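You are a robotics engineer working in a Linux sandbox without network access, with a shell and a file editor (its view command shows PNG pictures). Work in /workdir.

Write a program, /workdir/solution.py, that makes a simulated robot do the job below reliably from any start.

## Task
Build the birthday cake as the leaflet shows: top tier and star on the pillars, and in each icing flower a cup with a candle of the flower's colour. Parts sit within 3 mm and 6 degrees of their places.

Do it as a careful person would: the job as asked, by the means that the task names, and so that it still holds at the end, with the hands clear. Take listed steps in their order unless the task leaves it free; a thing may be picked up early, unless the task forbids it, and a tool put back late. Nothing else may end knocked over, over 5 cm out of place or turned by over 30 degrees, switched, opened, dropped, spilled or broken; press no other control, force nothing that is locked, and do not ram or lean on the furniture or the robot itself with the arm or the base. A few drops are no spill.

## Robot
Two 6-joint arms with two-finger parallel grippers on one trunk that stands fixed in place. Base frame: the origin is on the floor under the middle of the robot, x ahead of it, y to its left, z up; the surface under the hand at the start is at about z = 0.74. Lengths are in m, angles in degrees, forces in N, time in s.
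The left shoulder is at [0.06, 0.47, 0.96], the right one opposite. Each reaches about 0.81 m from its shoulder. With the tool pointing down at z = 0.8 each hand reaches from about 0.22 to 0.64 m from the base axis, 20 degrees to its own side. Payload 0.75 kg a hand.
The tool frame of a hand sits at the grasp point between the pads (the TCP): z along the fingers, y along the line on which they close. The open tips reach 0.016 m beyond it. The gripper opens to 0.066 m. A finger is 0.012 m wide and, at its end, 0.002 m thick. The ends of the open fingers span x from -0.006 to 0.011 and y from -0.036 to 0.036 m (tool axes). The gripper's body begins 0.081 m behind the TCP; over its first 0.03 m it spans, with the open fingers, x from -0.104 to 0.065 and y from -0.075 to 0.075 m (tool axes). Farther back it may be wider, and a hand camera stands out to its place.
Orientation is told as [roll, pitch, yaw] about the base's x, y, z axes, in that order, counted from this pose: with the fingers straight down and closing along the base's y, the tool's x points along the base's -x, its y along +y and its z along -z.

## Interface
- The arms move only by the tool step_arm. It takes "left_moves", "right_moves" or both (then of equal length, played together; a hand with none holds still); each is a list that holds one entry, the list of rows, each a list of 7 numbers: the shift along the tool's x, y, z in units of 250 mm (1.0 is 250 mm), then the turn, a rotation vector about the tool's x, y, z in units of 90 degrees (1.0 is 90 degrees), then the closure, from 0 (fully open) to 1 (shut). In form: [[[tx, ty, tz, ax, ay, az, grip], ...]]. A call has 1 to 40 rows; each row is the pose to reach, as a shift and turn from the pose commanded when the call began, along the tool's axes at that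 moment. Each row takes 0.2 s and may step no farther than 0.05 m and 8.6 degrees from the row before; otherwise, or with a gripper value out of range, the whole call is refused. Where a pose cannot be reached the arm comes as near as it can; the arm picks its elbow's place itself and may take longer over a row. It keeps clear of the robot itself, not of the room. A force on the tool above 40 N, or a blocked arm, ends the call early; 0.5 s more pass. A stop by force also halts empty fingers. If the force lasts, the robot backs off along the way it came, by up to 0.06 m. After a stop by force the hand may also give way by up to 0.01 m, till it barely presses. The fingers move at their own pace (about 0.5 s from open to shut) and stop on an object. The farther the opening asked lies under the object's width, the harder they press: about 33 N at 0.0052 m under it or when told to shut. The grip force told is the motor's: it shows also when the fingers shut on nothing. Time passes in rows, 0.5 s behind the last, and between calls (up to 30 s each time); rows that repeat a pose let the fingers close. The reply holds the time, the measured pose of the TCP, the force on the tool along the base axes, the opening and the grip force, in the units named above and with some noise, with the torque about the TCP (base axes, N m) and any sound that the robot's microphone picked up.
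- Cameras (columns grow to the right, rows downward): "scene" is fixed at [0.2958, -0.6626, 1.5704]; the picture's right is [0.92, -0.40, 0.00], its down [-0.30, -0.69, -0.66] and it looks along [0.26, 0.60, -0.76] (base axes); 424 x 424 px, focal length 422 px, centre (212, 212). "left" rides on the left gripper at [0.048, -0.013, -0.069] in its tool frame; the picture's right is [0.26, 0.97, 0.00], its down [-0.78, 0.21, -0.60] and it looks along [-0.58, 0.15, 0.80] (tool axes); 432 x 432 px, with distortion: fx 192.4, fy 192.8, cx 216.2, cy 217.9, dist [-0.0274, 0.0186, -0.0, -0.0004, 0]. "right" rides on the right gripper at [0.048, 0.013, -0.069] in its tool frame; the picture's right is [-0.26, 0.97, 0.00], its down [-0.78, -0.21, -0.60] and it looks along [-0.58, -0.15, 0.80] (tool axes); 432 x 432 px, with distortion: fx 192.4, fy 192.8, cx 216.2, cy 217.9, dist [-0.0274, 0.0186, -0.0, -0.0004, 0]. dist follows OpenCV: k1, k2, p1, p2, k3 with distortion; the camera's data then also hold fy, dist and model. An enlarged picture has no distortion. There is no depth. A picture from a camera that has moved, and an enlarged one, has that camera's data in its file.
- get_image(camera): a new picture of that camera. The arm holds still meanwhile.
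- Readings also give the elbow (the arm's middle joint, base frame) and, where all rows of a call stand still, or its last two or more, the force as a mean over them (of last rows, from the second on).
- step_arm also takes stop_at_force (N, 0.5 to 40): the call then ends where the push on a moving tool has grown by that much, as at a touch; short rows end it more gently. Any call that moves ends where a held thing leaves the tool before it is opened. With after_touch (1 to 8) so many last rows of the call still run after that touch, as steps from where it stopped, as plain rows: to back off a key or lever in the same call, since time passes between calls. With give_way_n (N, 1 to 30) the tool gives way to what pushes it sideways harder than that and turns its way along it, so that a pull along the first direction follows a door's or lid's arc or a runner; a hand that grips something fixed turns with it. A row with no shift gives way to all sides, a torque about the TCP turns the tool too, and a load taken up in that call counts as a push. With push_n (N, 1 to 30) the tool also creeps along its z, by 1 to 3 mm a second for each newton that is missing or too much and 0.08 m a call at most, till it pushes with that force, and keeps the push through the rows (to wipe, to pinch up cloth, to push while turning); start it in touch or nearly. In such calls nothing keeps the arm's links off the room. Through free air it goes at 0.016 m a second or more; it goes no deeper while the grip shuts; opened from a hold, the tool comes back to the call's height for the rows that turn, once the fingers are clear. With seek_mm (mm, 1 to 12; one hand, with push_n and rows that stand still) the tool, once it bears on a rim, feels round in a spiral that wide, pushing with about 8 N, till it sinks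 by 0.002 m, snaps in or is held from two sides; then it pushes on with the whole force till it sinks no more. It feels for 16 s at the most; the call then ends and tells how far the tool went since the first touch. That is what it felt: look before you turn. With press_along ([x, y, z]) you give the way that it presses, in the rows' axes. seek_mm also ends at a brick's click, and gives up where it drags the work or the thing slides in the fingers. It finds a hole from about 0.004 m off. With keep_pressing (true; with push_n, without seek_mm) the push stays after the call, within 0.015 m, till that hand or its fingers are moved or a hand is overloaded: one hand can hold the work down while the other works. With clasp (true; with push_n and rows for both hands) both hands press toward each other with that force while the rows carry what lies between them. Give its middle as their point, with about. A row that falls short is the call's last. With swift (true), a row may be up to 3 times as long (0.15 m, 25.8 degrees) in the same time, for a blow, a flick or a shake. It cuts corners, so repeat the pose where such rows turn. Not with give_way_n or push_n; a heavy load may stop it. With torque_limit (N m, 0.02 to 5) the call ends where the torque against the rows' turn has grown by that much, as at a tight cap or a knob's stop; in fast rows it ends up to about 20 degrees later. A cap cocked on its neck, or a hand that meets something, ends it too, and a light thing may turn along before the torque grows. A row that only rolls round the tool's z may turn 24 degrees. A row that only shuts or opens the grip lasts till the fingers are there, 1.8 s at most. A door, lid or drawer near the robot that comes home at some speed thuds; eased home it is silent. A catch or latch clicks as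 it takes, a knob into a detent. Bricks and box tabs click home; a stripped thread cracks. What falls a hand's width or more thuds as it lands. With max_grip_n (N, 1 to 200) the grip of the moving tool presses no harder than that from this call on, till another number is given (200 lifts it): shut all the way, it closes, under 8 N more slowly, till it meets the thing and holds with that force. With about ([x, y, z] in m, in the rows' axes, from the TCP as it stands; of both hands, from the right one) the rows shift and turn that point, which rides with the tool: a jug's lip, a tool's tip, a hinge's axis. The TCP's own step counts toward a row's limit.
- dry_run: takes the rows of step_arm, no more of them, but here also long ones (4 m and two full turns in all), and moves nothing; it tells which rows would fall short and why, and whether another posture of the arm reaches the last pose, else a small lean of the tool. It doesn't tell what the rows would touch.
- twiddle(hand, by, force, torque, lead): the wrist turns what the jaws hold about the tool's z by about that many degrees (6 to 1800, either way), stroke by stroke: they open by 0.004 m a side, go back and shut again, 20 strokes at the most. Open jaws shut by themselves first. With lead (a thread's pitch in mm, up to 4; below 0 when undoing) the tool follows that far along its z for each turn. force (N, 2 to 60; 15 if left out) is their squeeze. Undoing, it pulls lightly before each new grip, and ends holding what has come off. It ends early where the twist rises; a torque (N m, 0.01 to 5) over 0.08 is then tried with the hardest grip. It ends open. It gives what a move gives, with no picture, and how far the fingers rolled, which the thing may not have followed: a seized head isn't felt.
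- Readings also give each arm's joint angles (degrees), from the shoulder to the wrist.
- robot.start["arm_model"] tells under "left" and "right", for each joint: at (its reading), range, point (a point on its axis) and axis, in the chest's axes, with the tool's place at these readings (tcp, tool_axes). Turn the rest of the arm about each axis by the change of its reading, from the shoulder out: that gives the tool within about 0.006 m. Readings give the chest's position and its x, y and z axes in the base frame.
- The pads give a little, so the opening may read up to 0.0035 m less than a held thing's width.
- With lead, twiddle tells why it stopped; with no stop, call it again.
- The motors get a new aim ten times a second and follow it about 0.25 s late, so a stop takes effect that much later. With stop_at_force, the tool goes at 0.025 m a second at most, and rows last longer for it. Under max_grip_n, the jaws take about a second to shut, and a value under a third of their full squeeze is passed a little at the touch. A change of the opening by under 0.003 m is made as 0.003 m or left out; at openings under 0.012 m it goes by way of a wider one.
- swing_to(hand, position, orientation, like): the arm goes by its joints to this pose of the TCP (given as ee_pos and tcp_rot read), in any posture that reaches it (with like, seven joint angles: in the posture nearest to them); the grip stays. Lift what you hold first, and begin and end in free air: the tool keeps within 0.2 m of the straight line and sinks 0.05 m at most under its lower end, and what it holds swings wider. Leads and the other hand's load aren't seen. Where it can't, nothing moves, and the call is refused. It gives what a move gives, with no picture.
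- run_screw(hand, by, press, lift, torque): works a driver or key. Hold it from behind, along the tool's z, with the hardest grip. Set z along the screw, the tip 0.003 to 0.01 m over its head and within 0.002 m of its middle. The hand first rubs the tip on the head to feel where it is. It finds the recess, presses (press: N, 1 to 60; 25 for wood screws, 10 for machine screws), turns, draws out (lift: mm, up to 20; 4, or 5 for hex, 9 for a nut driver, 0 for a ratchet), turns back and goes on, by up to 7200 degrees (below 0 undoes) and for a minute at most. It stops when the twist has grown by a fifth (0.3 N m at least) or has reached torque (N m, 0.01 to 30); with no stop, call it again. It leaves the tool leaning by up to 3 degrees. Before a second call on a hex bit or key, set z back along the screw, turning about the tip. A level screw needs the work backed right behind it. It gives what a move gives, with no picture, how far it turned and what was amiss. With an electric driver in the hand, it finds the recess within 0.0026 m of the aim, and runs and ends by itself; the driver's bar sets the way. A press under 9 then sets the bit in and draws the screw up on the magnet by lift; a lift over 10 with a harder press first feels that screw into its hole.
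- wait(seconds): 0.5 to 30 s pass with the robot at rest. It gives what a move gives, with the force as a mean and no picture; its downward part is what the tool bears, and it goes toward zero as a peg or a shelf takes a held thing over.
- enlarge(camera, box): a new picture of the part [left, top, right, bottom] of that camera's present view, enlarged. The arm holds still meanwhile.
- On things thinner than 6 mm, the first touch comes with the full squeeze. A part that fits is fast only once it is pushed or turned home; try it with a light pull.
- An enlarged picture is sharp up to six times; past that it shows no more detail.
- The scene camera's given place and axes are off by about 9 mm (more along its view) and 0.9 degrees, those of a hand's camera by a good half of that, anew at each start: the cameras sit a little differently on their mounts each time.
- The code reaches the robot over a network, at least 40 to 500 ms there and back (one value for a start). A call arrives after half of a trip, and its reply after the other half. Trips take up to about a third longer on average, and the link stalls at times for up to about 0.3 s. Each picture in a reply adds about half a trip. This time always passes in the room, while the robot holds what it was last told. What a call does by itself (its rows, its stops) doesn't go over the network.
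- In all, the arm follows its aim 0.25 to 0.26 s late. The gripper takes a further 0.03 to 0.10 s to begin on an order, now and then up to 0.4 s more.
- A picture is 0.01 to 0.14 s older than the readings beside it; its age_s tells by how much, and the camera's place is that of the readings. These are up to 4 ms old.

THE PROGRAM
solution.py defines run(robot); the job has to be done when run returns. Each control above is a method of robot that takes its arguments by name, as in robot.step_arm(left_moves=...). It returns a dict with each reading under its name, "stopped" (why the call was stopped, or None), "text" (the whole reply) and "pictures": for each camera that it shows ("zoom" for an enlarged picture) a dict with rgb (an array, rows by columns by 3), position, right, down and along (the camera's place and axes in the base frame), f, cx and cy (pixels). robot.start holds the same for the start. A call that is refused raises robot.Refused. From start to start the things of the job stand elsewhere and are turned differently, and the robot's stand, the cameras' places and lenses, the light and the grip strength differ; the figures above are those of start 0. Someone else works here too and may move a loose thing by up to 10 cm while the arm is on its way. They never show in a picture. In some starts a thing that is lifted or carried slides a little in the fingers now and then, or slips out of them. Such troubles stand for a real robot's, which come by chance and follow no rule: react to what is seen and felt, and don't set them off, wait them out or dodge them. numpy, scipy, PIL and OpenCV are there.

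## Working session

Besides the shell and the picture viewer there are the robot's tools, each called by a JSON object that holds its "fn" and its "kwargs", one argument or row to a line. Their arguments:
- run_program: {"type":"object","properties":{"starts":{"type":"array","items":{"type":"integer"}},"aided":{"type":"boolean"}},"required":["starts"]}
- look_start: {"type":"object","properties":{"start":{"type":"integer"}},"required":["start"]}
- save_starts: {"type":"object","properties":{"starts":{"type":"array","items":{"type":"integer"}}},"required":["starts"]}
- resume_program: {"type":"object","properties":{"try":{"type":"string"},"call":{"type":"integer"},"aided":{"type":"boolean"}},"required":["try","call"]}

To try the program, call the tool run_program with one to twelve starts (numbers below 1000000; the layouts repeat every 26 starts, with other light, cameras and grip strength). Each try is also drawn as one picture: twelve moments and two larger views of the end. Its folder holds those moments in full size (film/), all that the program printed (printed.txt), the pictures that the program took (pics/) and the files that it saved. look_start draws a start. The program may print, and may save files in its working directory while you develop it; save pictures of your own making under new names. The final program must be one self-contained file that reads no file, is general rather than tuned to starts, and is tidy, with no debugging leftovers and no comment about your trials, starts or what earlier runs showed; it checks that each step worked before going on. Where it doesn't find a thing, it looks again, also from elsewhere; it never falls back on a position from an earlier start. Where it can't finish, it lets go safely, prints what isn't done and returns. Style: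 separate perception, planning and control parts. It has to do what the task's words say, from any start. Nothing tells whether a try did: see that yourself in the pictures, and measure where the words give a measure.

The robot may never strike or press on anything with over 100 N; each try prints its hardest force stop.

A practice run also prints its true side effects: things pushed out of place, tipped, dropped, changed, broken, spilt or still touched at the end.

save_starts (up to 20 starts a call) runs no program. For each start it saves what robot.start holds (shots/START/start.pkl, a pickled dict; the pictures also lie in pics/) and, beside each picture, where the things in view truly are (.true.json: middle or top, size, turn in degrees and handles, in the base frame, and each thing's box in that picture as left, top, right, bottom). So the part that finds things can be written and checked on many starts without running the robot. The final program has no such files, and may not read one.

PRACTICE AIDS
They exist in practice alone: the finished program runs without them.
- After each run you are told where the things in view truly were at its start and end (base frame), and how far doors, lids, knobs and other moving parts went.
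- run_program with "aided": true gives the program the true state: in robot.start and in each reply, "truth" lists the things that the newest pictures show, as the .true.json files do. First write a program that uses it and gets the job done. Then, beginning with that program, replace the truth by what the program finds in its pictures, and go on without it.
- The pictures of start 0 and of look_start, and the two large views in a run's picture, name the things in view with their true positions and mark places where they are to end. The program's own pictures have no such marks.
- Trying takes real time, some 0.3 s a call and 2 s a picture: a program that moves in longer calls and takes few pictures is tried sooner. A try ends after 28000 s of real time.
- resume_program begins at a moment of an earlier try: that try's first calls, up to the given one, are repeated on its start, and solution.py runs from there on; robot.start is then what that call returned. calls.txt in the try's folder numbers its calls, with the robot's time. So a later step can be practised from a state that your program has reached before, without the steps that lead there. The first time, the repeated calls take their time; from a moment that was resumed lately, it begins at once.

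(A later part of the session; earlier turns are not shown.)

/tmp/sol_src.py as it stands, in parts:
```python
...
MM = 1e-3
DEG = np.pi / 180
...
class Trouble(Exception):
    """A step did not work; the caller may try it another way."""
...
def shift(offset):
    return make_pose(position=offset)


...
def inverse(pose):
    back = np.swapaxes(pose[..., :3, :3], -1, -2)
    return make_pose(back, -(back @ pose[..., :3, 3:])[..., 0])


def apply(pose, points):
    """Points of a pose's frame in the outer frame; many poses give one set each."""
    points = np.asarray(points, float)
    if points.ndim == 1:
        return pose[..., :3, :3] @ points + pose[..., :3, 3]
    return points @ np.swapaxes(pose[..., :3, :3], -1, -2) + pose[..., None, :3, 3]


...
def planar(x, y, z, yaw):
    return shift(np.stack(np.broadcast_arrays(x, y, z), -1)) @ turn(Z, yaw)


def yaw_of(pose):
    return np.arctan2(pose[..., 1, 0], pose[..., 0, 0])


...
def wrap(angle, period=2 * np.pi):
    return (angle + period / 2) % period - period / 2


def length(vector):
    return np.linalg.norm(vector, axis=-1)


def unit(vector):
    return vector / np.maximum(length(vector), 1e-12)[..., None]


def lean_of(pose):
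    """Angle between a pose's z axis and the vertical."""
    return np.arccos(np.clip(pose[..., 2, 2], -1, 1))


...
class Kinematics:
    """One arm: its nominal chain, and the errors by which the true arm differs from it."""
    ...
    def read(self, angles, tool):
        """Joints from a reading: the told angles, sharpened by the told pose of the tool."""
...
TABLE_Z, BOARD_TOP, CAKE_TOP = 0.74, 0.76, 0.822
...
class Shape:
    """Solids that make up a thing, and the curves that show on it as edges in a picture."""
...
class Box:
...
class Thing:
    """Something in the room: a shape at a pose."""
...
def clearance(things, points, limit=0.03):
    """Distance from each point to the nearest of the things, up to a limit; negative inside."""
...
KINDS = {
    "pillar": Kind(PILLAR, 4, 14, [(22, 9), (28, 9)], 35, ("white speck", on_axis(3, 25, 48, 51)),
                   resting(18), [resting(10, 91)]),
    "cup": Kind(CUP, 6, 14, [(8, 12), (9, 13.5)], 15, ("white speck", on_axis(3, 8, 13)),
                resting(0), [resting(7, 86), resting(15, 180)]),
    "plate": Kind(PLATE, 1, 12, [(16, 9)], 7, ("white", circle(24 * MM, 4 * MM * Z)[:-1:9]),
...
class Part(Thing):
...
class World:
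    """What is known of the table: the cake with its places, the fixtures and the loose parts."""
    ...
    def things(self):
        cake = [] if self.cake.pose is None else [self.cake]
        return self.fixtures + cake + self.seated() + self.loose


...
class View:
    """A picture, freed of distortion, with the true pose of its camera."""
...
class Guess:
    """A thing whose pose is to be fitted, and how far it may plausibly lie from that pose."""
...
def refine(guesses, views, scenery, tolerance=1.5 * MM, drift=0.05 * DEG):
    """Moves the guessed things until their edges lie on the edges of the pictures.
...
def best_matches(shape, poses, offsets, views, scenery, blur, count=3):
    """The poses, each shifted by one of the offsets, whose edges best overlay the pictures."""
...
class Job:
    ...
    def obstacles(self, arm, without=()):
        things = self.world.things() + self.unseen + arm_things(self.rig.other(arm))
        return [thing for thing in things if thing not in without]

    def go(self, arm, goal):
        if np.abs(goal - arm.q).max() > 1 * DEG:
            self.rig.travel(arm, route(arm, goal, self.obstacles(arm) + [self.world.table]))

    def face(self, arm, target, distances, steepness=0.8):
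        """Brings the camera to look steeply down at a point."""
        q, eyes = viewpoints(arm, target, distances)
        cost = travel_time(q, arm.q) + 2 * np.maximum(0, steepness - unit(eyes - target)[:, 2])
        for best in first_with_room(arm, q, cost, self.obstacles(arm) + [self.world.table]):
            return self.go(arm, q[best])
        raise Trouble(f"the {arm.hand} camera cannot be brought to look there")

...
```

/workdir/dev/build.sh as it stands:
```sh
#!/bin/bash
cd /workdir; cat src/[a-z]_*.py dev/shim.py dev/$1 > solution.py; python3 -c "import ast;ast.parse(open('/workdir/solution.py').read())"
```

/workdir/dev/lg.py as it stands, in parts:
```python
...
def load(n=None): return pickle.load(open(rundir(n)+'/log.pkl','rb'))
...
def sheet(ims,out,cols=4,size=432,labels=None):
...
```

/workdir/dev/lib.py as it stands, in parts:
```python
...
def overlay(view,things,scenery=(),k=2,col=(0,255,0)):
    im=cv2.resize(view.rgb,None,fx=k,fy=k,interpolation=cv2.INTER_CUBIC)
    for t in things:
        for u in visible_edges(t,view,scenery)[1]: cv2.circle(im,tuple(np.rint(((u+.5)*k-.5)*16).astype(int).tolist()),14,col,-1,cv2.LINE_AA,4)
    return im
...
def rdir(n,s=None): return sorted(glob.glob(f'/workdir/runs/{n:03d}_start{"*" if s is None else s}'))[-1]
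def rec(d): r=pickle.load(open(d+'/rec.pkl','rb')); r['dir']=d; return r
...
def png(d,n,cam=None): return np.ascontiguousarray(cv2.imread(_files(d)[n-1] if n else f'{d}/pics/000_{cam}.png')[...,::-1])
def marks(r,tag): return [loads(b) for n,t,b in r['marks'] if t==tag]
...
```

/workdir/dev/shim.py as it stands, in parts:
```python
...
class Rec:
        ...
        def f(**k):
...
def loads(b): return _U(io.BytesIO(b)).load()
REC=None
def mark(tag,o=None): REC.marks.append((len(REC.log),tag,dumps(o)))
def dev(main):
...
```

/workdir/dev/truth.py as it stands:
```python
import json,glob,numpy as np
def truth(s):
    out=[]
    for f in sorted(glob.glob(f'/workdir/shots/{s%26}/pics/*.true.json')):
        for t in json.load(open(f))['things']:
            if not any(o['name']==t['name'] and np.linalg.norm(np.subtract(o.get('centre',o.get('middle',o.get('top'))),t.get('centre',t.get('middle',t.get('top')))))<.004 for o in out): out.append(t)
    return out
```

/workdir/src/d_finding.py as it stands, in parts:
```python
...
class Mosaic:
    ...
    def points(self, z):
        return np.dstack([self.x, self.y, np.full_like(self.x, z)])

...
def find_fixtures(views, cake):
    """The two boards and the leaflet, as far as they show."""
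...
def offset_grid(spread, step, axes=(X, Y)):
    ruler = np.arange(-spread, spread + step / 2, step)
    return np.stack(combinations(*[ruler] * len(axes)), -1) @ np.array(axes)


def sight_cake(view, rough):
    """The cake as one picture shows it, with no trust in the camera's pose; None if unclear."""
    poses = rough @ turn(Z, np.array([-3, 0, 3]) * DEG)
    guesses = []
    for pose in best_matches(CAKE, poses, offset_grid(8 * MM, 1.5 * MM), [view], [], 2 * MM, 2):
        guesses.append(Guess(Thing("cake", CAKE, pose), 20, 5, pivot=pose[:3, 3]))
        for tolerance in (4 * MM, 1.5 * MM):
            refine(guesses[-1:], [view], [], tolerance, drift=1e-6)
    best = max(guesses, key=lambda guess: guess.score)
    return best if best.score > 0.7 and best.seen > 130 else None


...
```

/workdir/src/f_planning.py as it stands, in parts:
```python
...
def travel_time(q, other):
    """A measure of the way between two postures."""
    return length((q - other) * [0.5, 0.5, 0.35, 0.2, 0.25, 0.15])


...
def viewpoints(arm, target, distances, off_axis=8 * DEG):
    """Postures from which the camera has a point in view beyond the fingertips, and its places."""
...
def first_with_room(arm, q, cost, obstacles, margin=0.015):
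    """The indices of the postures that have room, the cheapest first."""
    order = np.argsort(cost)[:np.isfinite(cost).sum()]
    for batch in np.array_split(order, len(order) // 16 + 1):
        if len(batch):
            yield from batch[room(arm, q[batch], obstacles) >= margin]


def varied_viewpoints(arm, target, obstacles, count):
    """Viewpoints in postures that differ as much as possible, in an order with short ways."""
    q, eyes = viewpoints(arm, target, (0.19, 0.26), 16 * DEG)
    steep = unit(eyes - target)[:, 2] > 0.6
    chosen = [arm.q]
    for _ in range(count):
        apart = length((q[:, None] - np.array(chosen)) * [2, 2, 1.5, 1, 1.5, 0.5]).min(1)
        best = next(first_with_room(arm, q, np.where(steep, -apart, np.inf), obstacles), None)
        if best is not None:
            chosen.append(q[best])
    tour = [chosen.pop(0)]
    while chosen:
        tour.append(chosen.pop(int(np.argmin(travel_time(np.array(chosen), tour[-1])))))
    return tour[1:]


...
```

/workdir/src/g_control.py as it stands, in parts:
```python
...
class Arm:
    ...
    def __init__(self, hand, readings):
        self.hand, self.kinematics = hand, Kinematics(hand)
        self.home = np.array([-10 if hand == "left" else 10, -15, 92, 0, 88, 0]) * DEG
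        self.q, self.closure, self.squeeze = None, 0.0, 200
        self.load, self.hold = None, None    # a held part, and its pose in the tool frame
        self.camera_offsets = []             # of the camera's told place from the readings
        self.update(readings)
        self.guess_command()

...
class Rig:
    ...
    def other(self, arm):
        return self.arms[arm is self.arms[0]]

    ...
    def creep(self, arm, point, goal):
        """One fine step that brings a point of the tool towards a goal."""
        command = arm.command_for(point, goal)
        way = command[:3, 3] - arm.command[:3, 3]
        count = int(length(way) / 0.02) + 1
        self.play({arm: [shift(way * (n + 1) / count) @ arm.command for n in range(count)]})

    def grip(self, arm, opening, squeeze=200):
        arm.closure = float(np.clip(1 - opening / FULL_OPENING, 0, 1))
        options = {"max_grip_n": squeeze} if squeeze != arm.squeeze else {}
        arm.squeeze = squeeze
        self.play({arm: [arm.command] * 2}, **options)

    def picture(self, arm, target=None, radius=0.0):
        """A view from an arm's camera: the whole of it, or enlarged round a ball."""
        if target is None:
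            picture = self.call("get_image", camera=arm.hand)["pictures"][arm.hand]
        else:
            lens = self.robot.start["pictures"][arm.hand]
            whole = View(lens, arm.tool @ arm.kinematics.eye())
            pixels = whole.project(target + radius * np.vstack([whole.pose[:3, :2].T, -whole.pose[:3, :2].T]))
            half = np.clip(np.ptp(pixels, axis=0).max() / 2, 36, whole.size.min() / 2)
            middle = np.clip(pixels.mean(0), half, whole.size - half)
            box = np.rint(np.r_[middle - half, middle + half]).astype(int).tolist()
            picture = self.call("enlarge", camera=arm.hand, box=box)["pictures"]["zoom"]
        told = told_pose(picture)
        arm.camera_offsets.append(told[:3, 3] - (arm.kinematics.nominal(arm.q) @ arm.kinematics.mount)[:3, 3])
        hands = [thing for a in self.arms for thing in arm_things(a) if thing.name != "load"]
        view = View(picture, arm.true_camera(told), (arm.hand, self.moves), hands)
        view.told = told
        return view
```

View /workdir/pics/o.png

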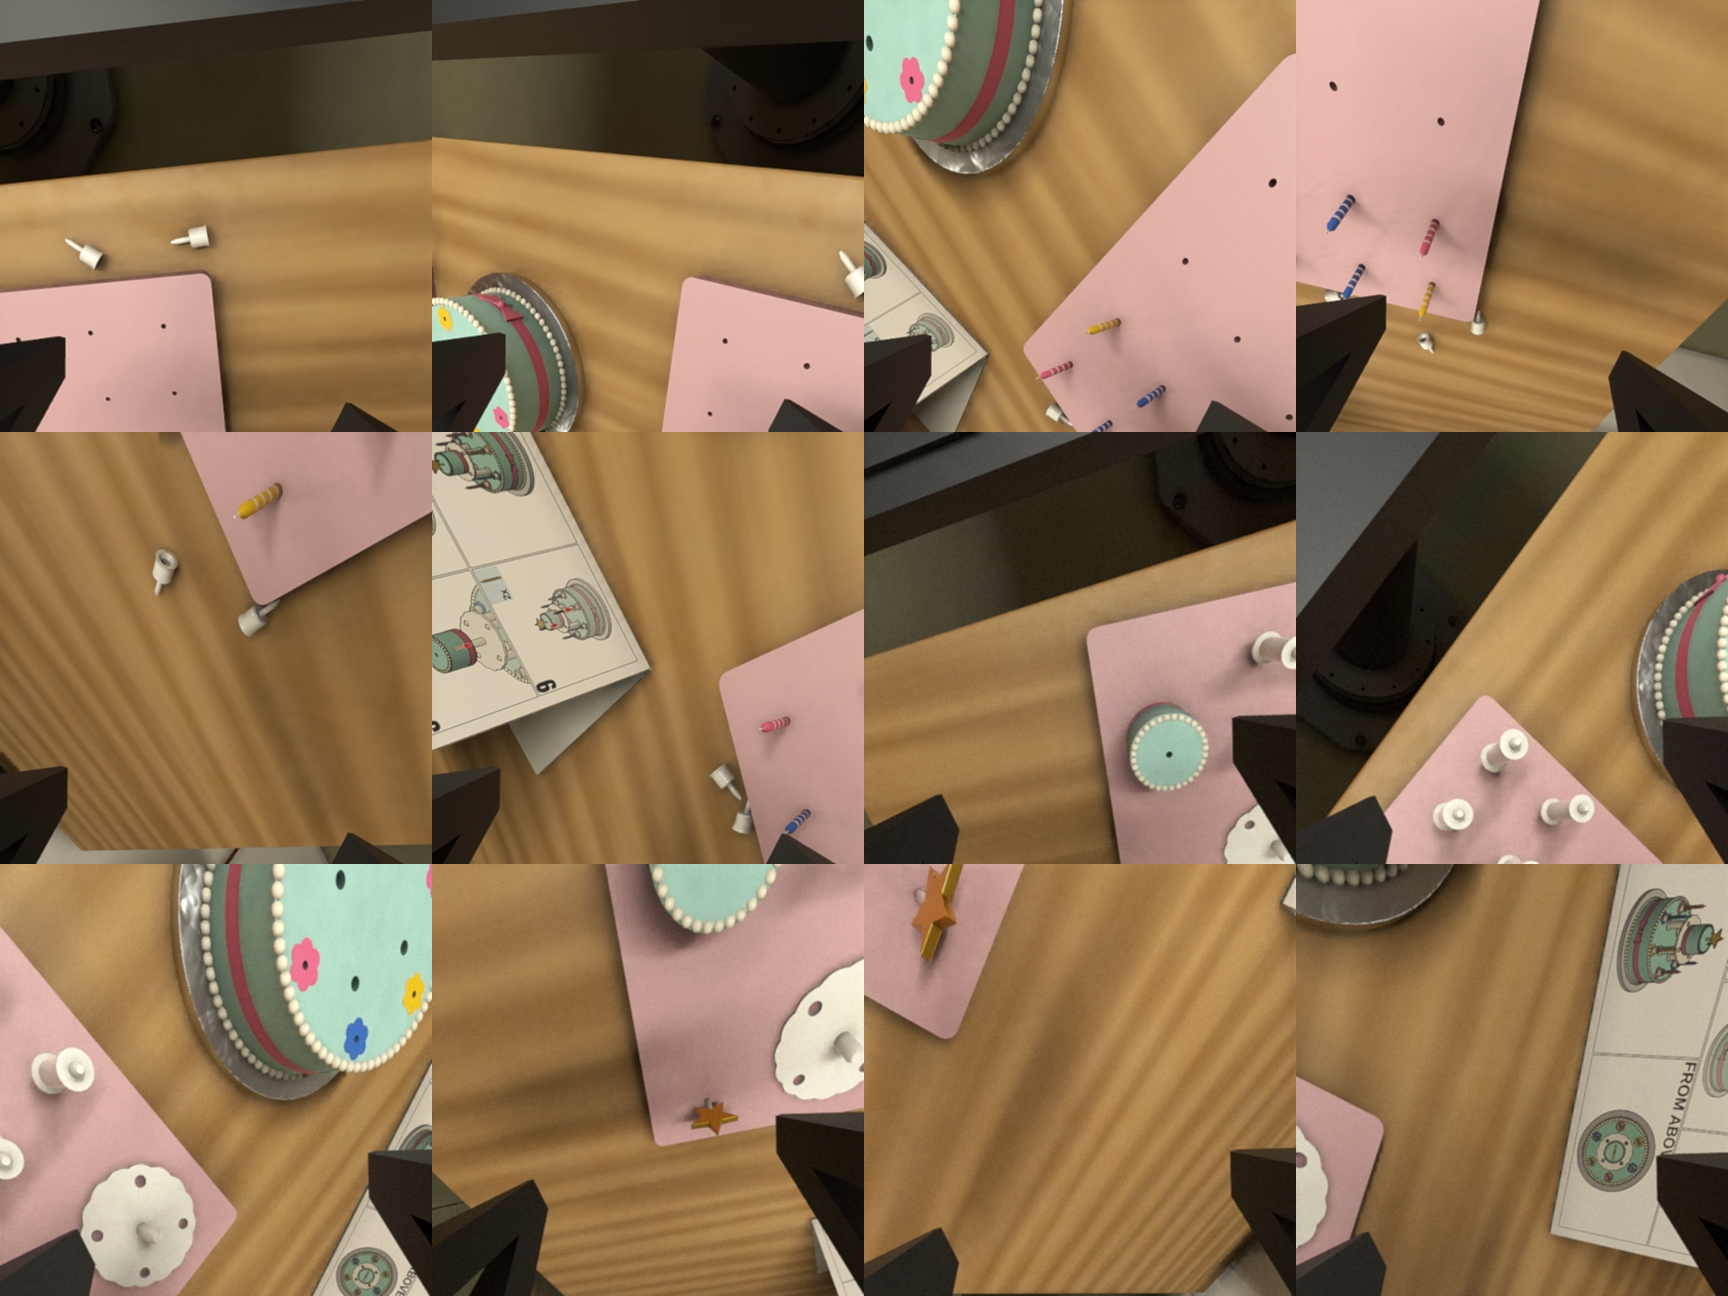

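```bash
cd /workdir/dev; cat > t6.py <<'E'
from truth import truth
import numpy as np
for s in range(26):
    T=truth(s); c=[t for t in T if 'iced' in t['name']][0]
    cand=np.array([t['centre'] for t in T if 'striped' in t['name']])
    print(s,'cake',c['centre'][:2],int(c['yaw']),'cand',cand[:,:2].min(0) if len(cand) else '',cand[:,:2].max(0) if len(cand) else '',' '.join(f"({t['centre'][0]*1000:.0f},{t['centre'][1]*1000:.0f},{t['centre'][2]*1000-740:.0f}|{t['tilt']})" for t in T if 'cup' in t['name']))
E
python3 t6.py
```

```text
0 cake [0.54, -0.067] 39 cand [0.58  0.185] [0.645 0.315] (376,154,7|88) (605,90,15|180) (631,363,19|6) (425,390,7|86)
1 cake [0.509, 0.029] 60 cand [0.53  0.285] [0.595 0.415] (361,169,7|86) (419,209,7|86) (540,159,7|88) (338,345,7|85) (330,391,7|86)
2 cake [0.392, -0.1] 116 cand [0.48  0.185] [0.545 0.315] (528,133,7|86) (392,369,7|86) (412,128,7|86) (287,195,7|86)
3 cake [0.432, -0.003] 112 cand [0.48  0.235] [0.545 0.365] (285,338,7|88) (345,300,19|0) (655,241,7|86) (490,165,7|86) (381,469,15|180)
4 cake [0.587, -0.216] 94 cand [0.58  0.085] [0.645 0.215] (346,255,15|180) (378,44,7|86) (712,262,7|86) (509,330,7|86)
5 cake [0.394, 0.02] 62 cand [0.43  0.285] [0.495 0.415] (615,409,7|86) (221,505,7|86) (356,472,7|88) (553,308,7|86)
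6 cake [0.41, -0.115] -147 cand [0.48  0.135] [0.545 0.265] (592,126,7|86) (279,135,7|86) (278,188,7|86) (441,27,15|180)
7 cake [0.566, -0.051] 36 cand [0.58  0.185] [0.645 0.315] (456,370,7|86) (390,128,7|86) (386,338,7|88) (705,183,7|86)
8 cake [0.519, -0.079] 180 cand [0.53  0.185] [0.595 0.315] (395,250,19|0) (664,276,7|88) (324,157,7|86) (478,117,7|86)
9 cake [0.588, -0.034] 179 cand [0.63  0.185] [0.695 0.25 ] (436,124,7|86) (413,139,15|180) (407,289,15|180) (560,250,19|0) (391,282,7|85)
10 cake [0.385, -0.064] -3 cand [0.48  0.135] [0.545 0.265] (257,233,7|86) (602,176,7|88) (291,135,7|86) (625,148,7|88)
11 cake [0.433, -0.115] -7 cand [0.48  0.185] [0.545 0.315] (274,170,7|86) (283,269,7|88) (286,207,7|88) (483,369,7|86)
12 cake [0.558, -0.002] 111 cand [0.58  0.235] [0.645 0.365] (721,393,7|86) (537,416,7|86) (341,397,15|180) (357,210,15|180)
13 cake [0.478, -0.045] 127 cand [0.53  0.185] [0.595 0.315] (514,83,15|180) (401,370,7|88) (395,98,7|86) (460,315,19|0)
14 cake [0.414, -0.137] -153 cand [0.48  0.135] [0.545 0.265] (607,246,7|85) (271,128,7|86) (251,192,15|180) (357,29,15|180) (396,83,7|86)
15 cake [0.461, -0.07] 162 cand [0.48  0.185] [0.545 0.315] (407,107,7|88) (345,250,19|0) (617,199,7|86) (601,372,7|86)
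16 cake [0.443, -0.103] -38 cand [0.48  0.135] [0.545 0.265] (562,17,7|88) (244,173,15|180) (609,286,7|86) (339,358,7|86)
17 cake [0.535, -0.097] 179 cand [0.58  0.085] [0.645 0.215] (510,84,19|0) (445,150,19|0) (384,132,7|88) (350,255,15|180)
18 cake [0.452, -0.032] -108 cand [0.48  0.235] [0.545 0.365] (658,361,7|85) (281,307,7|86) (595,293,7|86) (604,268,7|86)
19 cake [0.365, -0.113] 164 cand [0.43  0.135] [0.495 0.265] (244,91,7|86) (518,83,7|88) (590,265,15|180) (425,19,7|86) (581,144,7|86)
20 cake [0.528, -0.016] -149 cand [0.58  0.235] [0.645 0.365] (707,239,7|86) (453,447,7|85) (612,448,7|86) (379,238,7|86)
21 cake [0.406, -0.078] 54 cand [0.43  0.185] [0.495 0.315] (237,399,7|88) (430,433,7|86) (446,131,7|86) (236,183,7|86)
22 cake [0.521, 0.017] 95 cand [0.53  0.235] [0.595 0.365] (299,282,15|180) (323,216,7|86) (328,432,7|86) (332,365,7|86)
23 cake [0.537, 0.003] -150 cand [0.562 0.226] [0.638 0.356] (685,367,7|86) (437,407,7|86) (366,263,7|86) (479,282,20|0)
24 cake [0.445, -0.046] -66 cand [0.48  0.185] [0.545 0.315] (604,173,7|86) (287,151,7|86) (324,372,7|88) (345,185,19|0)
25 cake [0.424, -0.076] -76 cand [0.48  0.185] [0.545 0.315] (280,223,7|86) (345,250,19|0) (602,285,7|86) (410,315,19|0) (595,152,7|88)
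```

```bash
cd /workdir; python3 - <<'E'
import re
p='src/g_control.py'; s=open(p).read()
s=s.replace('''        self.camera_offsets = []             # of the camera's told place from the readings
''','''        self.camera_offsets = []             # of the camera's told place from the readings
        self.lens = readings["pictures"][hand]
''')
s=s.replace('''            lens = self.robot.start["pictures"][arm.hand]
            whole = View(lens, arm.tool @ arm.kinematics.eye())
''','''            whole = View(arm.lens, arm.tool @ arm.kinematics.eye())
''')
s=s.replace('''    def grip(self, arm, opening, squeeze=200):''','''    def settle(self, arm, point, goal, tolerance=0.3 * MM):
        for _ in range(4):
            if length(apply(arm.tool, point) - goal) > tolerance:
                self.creep(arm, point, goal)

    def grip(self, arm, opening, squeeze=200):''')
open(p,'w').write(s)

p='src/f_planning.py'; s=open(p).read()
s=s.replace('''def varied_viewpoints(''','''def best_viewpoint(arm, points, distances, steepness, obstacles, scenery, other_eyes=()):
    """A near posture from which points show at a slope, and not as they do from other eyes."""
    target = points.mean(0)
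    q, eyes = viewpoints(arm, target, distances)
    sights = unit(eyes - target)
    rays = points[:, None] + unit(eyes[:, None] - points)[:, :, None] * np.geomspace(0.004, 0.13, 16)[:, None]
    hidden = (clearance(scenery, rays, 0.002).min(2) < 0.001).mean(1)
    cost = travel_time(q, arm.q) + 4 * hidden + 2 * np.maximum(0, np.abs(sights[:, 2] - steepness) - 0.1)
    cost += 3 * (length(eyes - target) - min(distances))
    for eye in other_eyes:
        cost += 3 * np.maximum(0, np.abs(sights @ unit(eye - target)) - 0.5)
    for best in first_with_room(arm, q, cost, obstacles):
        return q[best]
    raise Trouble(f"the {arm.hand} camera cannot be brought to look there")


def varied_viewpoints(''')
open(p,'w').write(s)

p='src/d_finding.py'; s=open(p).read()
s=s.replace('''def sight_cake(view, rough):''','''def resting_poses(world, kind, point):
    """The ways in which a part may rest with the middle of its look over a point."""
    boards = [thing for thing in world.fixtures if thing.name == "board"]
    near = point + offset_grid(0.01, 0.01)
    on_board = clearance(boards, near * [1, 1, 0] + (BOARD_TOP - 0.005) * Z) < 0
    on_cake = length((near - world.cake.pose[:3, 3])[:, :2]) < 0.085
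    surfaces = ([(BOARD_TOP, stance) for stance in [*kind.stances, kind.in_hole] if on_board.any()]
                + [(CAKE_TOP, stance) for stance in kind.stances if on_cake.any()]
                + [(TABLE_Z, stance) for stance in kind.stances if not (on_board | on_cake).all()])
    poses = []
    for z, stance in surfaces:
        if stance is not None:
            period = 360 if abs(stance[2, 2]) < 0.5 else 360 / kind.symmetry if kind.symmetry else 1
            middle = apply(stance, kind.look[1].mean(0)) * [1, 1, 0]
            poses += list(planar(*point[:2], z, np.arange(0, period, 15) * DEG) @ shift(-middle) @ stance)
    return np.array(poses)


def fit_part(name, colour, poses, views, scenery, spread):
    """The best fit of a resting part that starts from any of the poses, shifted within a spread."""
    shape, guesses = KINDS[name].shape, []
    step = max(1.2 * MM, spread / 12)
    for pose in best_matches(shape, poses, offset_grid(spread, step), views, scenery, step, 4):
        guesses.append(Guess(Part(name, pose, colour), (5, 5, 1.5), (2, 2, 15)))
        refine(guesses[-1:], views, scenery, 2 * MM)
    return max(guesses, key=lambda guess: guess.score)


def sight_cake(view, rough):''')
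open(p,'w').write(s)
E
cat >> dev/shim.py <<'E'
def resumed(robot,d,tag,index=0):
    r=pickle.load(open(f'/workdir/runs/{d}/rec.pkl','rb')); job=loads([m for m in r['marks'] if m[1]==tag][index][2]); job.rig.robot=robot
    for a in job.arms:
        a.lens=dict(r['start']['pictures'][a.hand]) if not hasattr(a,'lens') else a.lens
        a.lens['rgb']=np.zeros((432,432,3),np.uint8)
    return job,r
def alltruth(r):
    out=[]
    for l in [r['start']]+[l.get('reply',{}) for l in r['log']]:
        for t in l.get('truth',[]) or []:
            if not any(o['name']==t['name'] and np.linalg.norm(np.subtract(o['centre'],t['centre']))<.004 for o in out): out.append(t)
    return out
def truthframe(job,T):
    c=[t for t in T if 'iced' in t['name']][0]; P=job.world.cake.pose; yaw=yaw_of(P)+wrap(c['yaw']*DEG-yaw_of(P),np.pi)
    return P@inverse(planar(*c['centre'][:2],CAKE_TOP,yaw))
def slim(v):
    import copy
    w=copy.copy(v); w.rgb=w.smooth=None; w.n=REC.n; return w
E
cat > dev/x2.py <<'E'
def main(robot):
    job,r=resumed(robot,'011_start18','calibrated'); W=job.world; T=alltruth(r); F=truthframe(job,T)
    V=[]
    for arm,s in zip(job.arms,(1,-1)):
        for x,y in ((.3,.3),(.46,.15),(.46,.42),(.64,.3)):
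            job.face(arm,np.array([x,y*s,.75]),(.3,.36)); V.append(job.rig.picture(arm))
        job.go(arm,arm.home)
    W.fixtures+=find_fixtures(V,W.cake); print([f.name for f in W.fixtures]); job.unseen=job.unseen[:1]
    for t in T:
        name=[k for k in KINDS if k in t['name']]
        if not name: continue
        name='cup' if 'cup' in t['name'] else name[0]; col=t['name'].split()[0] if name=='candle' else None
        c=apply(F,np.array(t['centre'])); arm=job.arms[int(c[1]<0)]; kind=KINDS[name]; views=[]
        if length(job.rig.other(arm).q-job.rig.other(arm).home)>.1: job.go(job.rig.other(arm),job.rig.other(arm).home)
        for k in range(3):
            job.go(arm,best_viewpoint(arm,c[None]+Z*.005,(.15,.19,.24),(.8,.7,.5)[k],job.obstacles(arm)+[W.table],W.things(),[v.eye for v in views]))
            views.append(job.rig.picture(arm,c,kind.shape.radius+.012)); mark('view',(name,col,c,slim(views[-1])))
        t0=time.time(); g=fit_part(name,col,resting_poses(W,kind,c),views[:2],W.things(),.012); W.loose.append(g.thing)
        print(name,round(g.score,2),int(g.seen),((g.thing.centre-c)/MM).round(1),round(lean_of(g.thing.pose)/DEG),t['tilt'],round(time.time()-t0,1))
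    for a in job.arms: job.go(a,a.home)
    job.unseen=[]; mark('examined',job)
run=dev(main)
E
dev/build.sh x2.py; cd dev; python3 -c "
from lib import *
r=rec(rdir(11)); print([(n,t) for n,t,b in r['marks']][:2], len(r['log']))"; sed -n '60,70p' ../runs/011_start18/calls.txt | cut -c1-150
```

```text
[(51, 'calibrated'), (54, 'survey')] 89
60 117.9 s enlarge
61 120.1 s step_arm
62 120.4 s get_image
63 120.9 s enlarge
64 123.3 s step_arm
65 123.6 s get_image
66 124.1 s enlarge
67 126.0 s step_arm
68 126.3 s get_image
69 126.8 s enlarge
70 129.6 s step_arm
```

{"fn": "resume_program", "kwargs": {
  "try": "011_start18",
  "call": 51,
  "aided": true
}}

```text
start 18: the program ran to its end; ended at 110 s after 0 calls; force stops 0; side effects: none; picture: runs/013_start18/film.png
truly, at the start (base frame, m): iced birthday cake middle [0.452, -0.032, 0.781], turned -108.0 degrees; spiked pillar middle [0.303, -0.238, 0.789], turned -94.0 degrees; spiked pillar middle [0.363, -0.241, 0.789], turned -94.0 degrees; spiked pillar middle [0.299, -0.293, 0.789], turned -94.0 degrees; spiked pillar middle [0.359, -0.296, 0.789], turned -94.0 degrees; separator plate middle [0.475, -0.279, 0.774], turned -94.0 degrees; small top tier middle [0.349, -0.373, 0.784], turned -94.0 degrees; gold star topper middle [0.499, -0.38, 0.774], turned -94.0 degrees; candle cup middle [0.658, 0.361, 0.747], turned -70.0 degrees; pink striped candle middle [0.48, 0.365, 0.773], turned -90.0 degrees; candle cup middle [0.281, 0.307, 0.747], turned 140.0 degrees; blue striped candle middle [0.545, 0.3, 0.773], turned -90.0 degrees; yellow striped candle middle [0.48, 0.235, 0.773], turned -90.0 degrees; candle cup middle [0.595, 0.293, 0.747], turned 151.0 degrees; pink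 striped candle middle [0.545, 0.235, 0.773], turned -90.0 degrees; candle cup middle [0.604, 0.268, 0.747], turned 22.0 degrees
truly, at the end (base frame, m): iced birthday cake middle [0.452, -0.032, 0.781], turned -108.0 degrees; spiked pillar middle [0.303, -0.238, 0.789], turned -94.0 degrees; spiked pillar middle [0.363, -0.241, 0.789], turned -94.0 degrees; spiked pillar middle [0.299, -0.293, 0.789], turned -94.0 degrees; spiked pillar middle [0.359, -0.296, 0.789], turned -94.0 degrees; separator plate middle [0.475, -0.279, 0.774], turned -94.0 degrees; small top tier middle [0.349, -0.373, 0.784], turned -94.0 degrees; gold star topper middle [0.499, -0.38, 0.774], turned -94.0 degrees; candle cup middle [0.658, 0.361, 0.747], turned -70.0 degrees; pink striped candle middle [0.48, 0.365, 0.773], turned -90.0 degrees; blue striped candle middle [0.545, 0.3, 0.773], turned -90.0 degrees; yellow striped candle middle [0.48, 0.235, 0.773], turned -90.0 degrees; candle cup middle [0.595, 0.293, 0.747], turned 151.0 degrees; pink striped candle middle [0.545, 0.235, 0.773], turned -90.0 degrees; candle cup middle [0.604, 0.268, 0.747], turned 22.0 degrees; blue striped candle middle [0.48, 0.3, 0.773], turned -90.0 degrees
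Traceback (most recent call last):
  File "solution.py", line 1452, in run
    try: main(REC)
         ~~~~^^^^^
  File "solution.py", line 1480, in main
    job.face(arm,np.array([x,y*s,.75]),(.3,.36)); V.append(job.rig.picture(arm))
    ~~~~~~~~^^^^^^^^^^^^^^^^^^^^^^^^^^^^^^^^^^^^
  File "solution.py", line 1366, in face
    for best in first_with_room(arm, q, cost, self.obstacles(arm) + [self.world.table]):
                ~~~~~~~~~~~~~~~^^^^^^^^^^^^^^^^^^^^^^^^^^^^^^^^^^^^^^^^^^^^^^^^^^^^^^^^
  File "solution.py", line 1075, in first_with_room
    yield from batch[room(arm, q[batch], obstacles) >= margin]
                     ~~~~^^^^^^^^^^^^^^^^^^^^^^^^^^
  File "solution.py", line 1005, in room
    spare = (clearance(obstacles, points, limit + 7 * MM) - margins).min(1)
             ~~~~~~~~~^^^^^^^^^^^^^^^^^^^^^^^^^^^^^^^^^^^
  File "solution.py", line 423, in clearance
    nearest[near] = np.minimum(nearest[near], thing.shape.distance(local))
                                              ~~~~~~~~~~~~~~~~~~~~^^^^^^^
  File "solution.py", line 309, in distance
    return np.min([s.distance(points) for s in self.solids], axis=0)
                   ~~~~~~~~~~^^^^^^^^
  File "solution.py", line 383, in distance
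    beyond = np.maximum(self.low - points, points - self.high)
                        ^^^^^^^^
AttributeError: 'Box' object has no attribute 'low'

calls 0 pics 0 sim 0 real 0 in calls 0
```

```bash
cd /workdir; python3 - <<'E'
p='dev/x2.py'; s=open(p).read()
s=s.replace("W=job.world; T=","P=job.world.cake.pose; W=job.world=World(); W.cake.pose=P; job.unseen=[Thing('unseen', Shape([Box((170, 1200), (-800, 800), (700, 860))], 1), np.eye(4)),Thing('unseen',Shape([Box((0, 600), (-800, 800), (700, 1030))], 1),shift(X*(P[0,3]+.13)))]\n    for a in job.arms:\n        k=Kinematics(a.hand); k.errors=a.kinematics.errors; a.kinematics=k\n    T=")
open(p,'w').write(s)
E
dev/build.sh x2.py
```

```text
(no output)
```

{"fn": "resume_program", "kwargs": {
  "try": "011_start18",
  "call": 51,
  "aided": true
}}

```text
start 18: the program ran to its end; ended at 373 s after 139 calls; force stops 0; side effects: none; picture: runs/014_start18/film.png
truly, at the start (base frame, m): iced birthday cake middle [0.452, -0.032, 0.781], turned -108.0 degrees; spiked pillar middle [0.303, -0.238, 0.789], turned -94.0 degrees; spiked pillar middle [0.363, -0.241, 0.789], turned -94.0 degrees; spiked pillar middle [0.299, -0.293, 0.789], turned -94.0 degrees; spiked pillar middle [0.359, -0.296, 0.789], turned -94.0 degrees; separator plate middle [0.475, -0.279, 0.774], turned -94.0 degrees; small top tier middle [0.349, -0.373, 0.784], turned -94.0 degrees; gold star topper middle [0.499, -0.38, 0.774], turned -94.0 degrees; candle cup middle [0.658, 0.361, 0.747], turned -70.0 degrees; pink striped candle middle [0.48, 0.365, 0.773], turned -90.0 degrees; candle cup middle [0.281, 0.307, 0.747], turned 140.0 degrees; blue striped candle middle [0.545, 0.3, 0.773], turned -90.0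 degrees; yellow striped candle middle [0.48, 0.235, 0.773], turned -90.0 degrees; candle cup middle [0.595, 0.293, 0.747], turned 151.0 degrees; pink striped candle middle [0.545, 0.235, 0.773], turned -90.0 degrees; candle cup middle [0.604, 0.268, 0.747], turned 22.0 degrees
truly, at the end (base frame, m): iced birthday cake middle [0.452, -0.032, 0.781], turned -108.0 degrees; spiked pillar middle [0.303, -0.238, 0.789], turned -94.0 degrees; spiked pillar middle [0.363, -0.241, 0.789], turned -94.0 degrees; spiked pillar middle [0.299, -0.293, 0.789], turned -94.0 degrees; spiked pillar middle [0.359, -0.296, 0.789], turned -94.0 degrees; separator plate middle [0.475, -0.279, 0.774], turned -94.0 degrees; small top tier middle [0.349, -0.373, 0.784], turned -94.0 degrees; gold star topper middle [0.499, -0.38, 0.774], turned -94.0 degrees; candle cup middle [0.658, 0.361, 0.747], turned -70.0 degrees; pink striped candle middle [0.48, 0.365, 0.773], turned -90.0 degrees; blue striped candle middle [0.545, 0.3, 0.773], turned -90.0 degrees; candle cup middle [0.28, 0.395, 0.747], turned -176.0 degrees; candle cup middle [0.595, 0.293, 0.747], turned 151.0 degrees; pink striped candle middle [0.545, 0.235, 0.773], turned -90.0 degrees; candle cup middle [0.604, 0.268, 0.747], turned 22.0 degrees; blue striped candle middle [0.48, 0.3, 0.773], turned -90.0 degrees
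['stand', 'board', 'board', 'leaflet']
pillar 0.84 432 [-0.   0.2 -0. ] 0 0 1.1
pillar 0.8 466 [-0.4 -0.7  0. ] 0 0 1.2
pillar 0.84 437 [ 0.3 -0.1  0. ] 0 0 1.2
pillar 0.84 426 [ 0.1 -0.6  0.1] 0 0 1.2
plate 0.69 649 [0.5 0.5 0.3] 0 0 0.8
tier 0.54 561 [ 0.4  0.2 -0.4] 0 0 0.3
star 0.78 339 [ 0.6 -0.1 -0.9] 0 0 1.7
cup 0.75 321 [-1.6  1.5 -0.2] 86 85 0.5
candle 0.89 187 [-1.4  0.2  5.1] 0 0 0.8
cup 0.74 319 [-1.6  0.3 -0.2] 87 86 0.8
candle 0.82 187 [-1.2  0.8  4.6] 0 0 0.7
candle 0.87 168 [-1.2  0.6  4.4] 0 0 0.8
cup 0.7 247 [-1.3  1.  -0.6] 86 86 0.8
candle 0.87 161 [-1.4  0.8  4.7] 0 0 0.7
cup 0.7 281 [-1.5  0.4 -0.7] 86 86 0.7
cup 0.75 286 [-1.7  0.7  0.1] 88 88 0.8
calls 139 pics 56 sim 373 real 155 in calls 131
```

```bash
cd /workdir/dev; cat >> lib.py <<'E'
def unslim(v,d):
    v.rgb=png(d,v.n); v.smooth=cv2.GaussianBlur(v.rgb.astype(np.float32),(0,0),0.9); return v
def bright(im,g=.7): return ((im/255.)**g*255).astype(np.uint8)
E
cat > t7.py <<'E'
from lib import *
d=rdir(14); r=rec(d); job=marks(r,'examined')[0]; W=job.world; M=marks(r,'view'); ims=[]
for i in map(int,sys.argv[1:]):
    p=W.loose[i]; V=[unslim(m[3],d) for m in M[3*i:3*i+3]]; p.shape=KINDS[p.name].shape
    g=Guess(p,(5,5,1.5),(2,2,15)); refine([g],V,W.things(),2*MM); print(p.name,g.score,p.pose[:3,3],lean_of(p.pose)/DEG)
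    ims+=[overlay(v,[p],W.things()) for v in V]
sheet(ims,'/workdir/pics/o.png',3,600)
E
python3 t7.py 0 4 5
```

```text
pillar 0.8356456478557364 [ 0.303 -0.237  0.778] 0.34993396442750224
plate 0.6856650205205934 [ 0.475 -0.279  0.76 ] 0.1490344884373948
tier 0.5203394425237265 [ 0.349 -0.372  0.761] 0.46015780857006244
```

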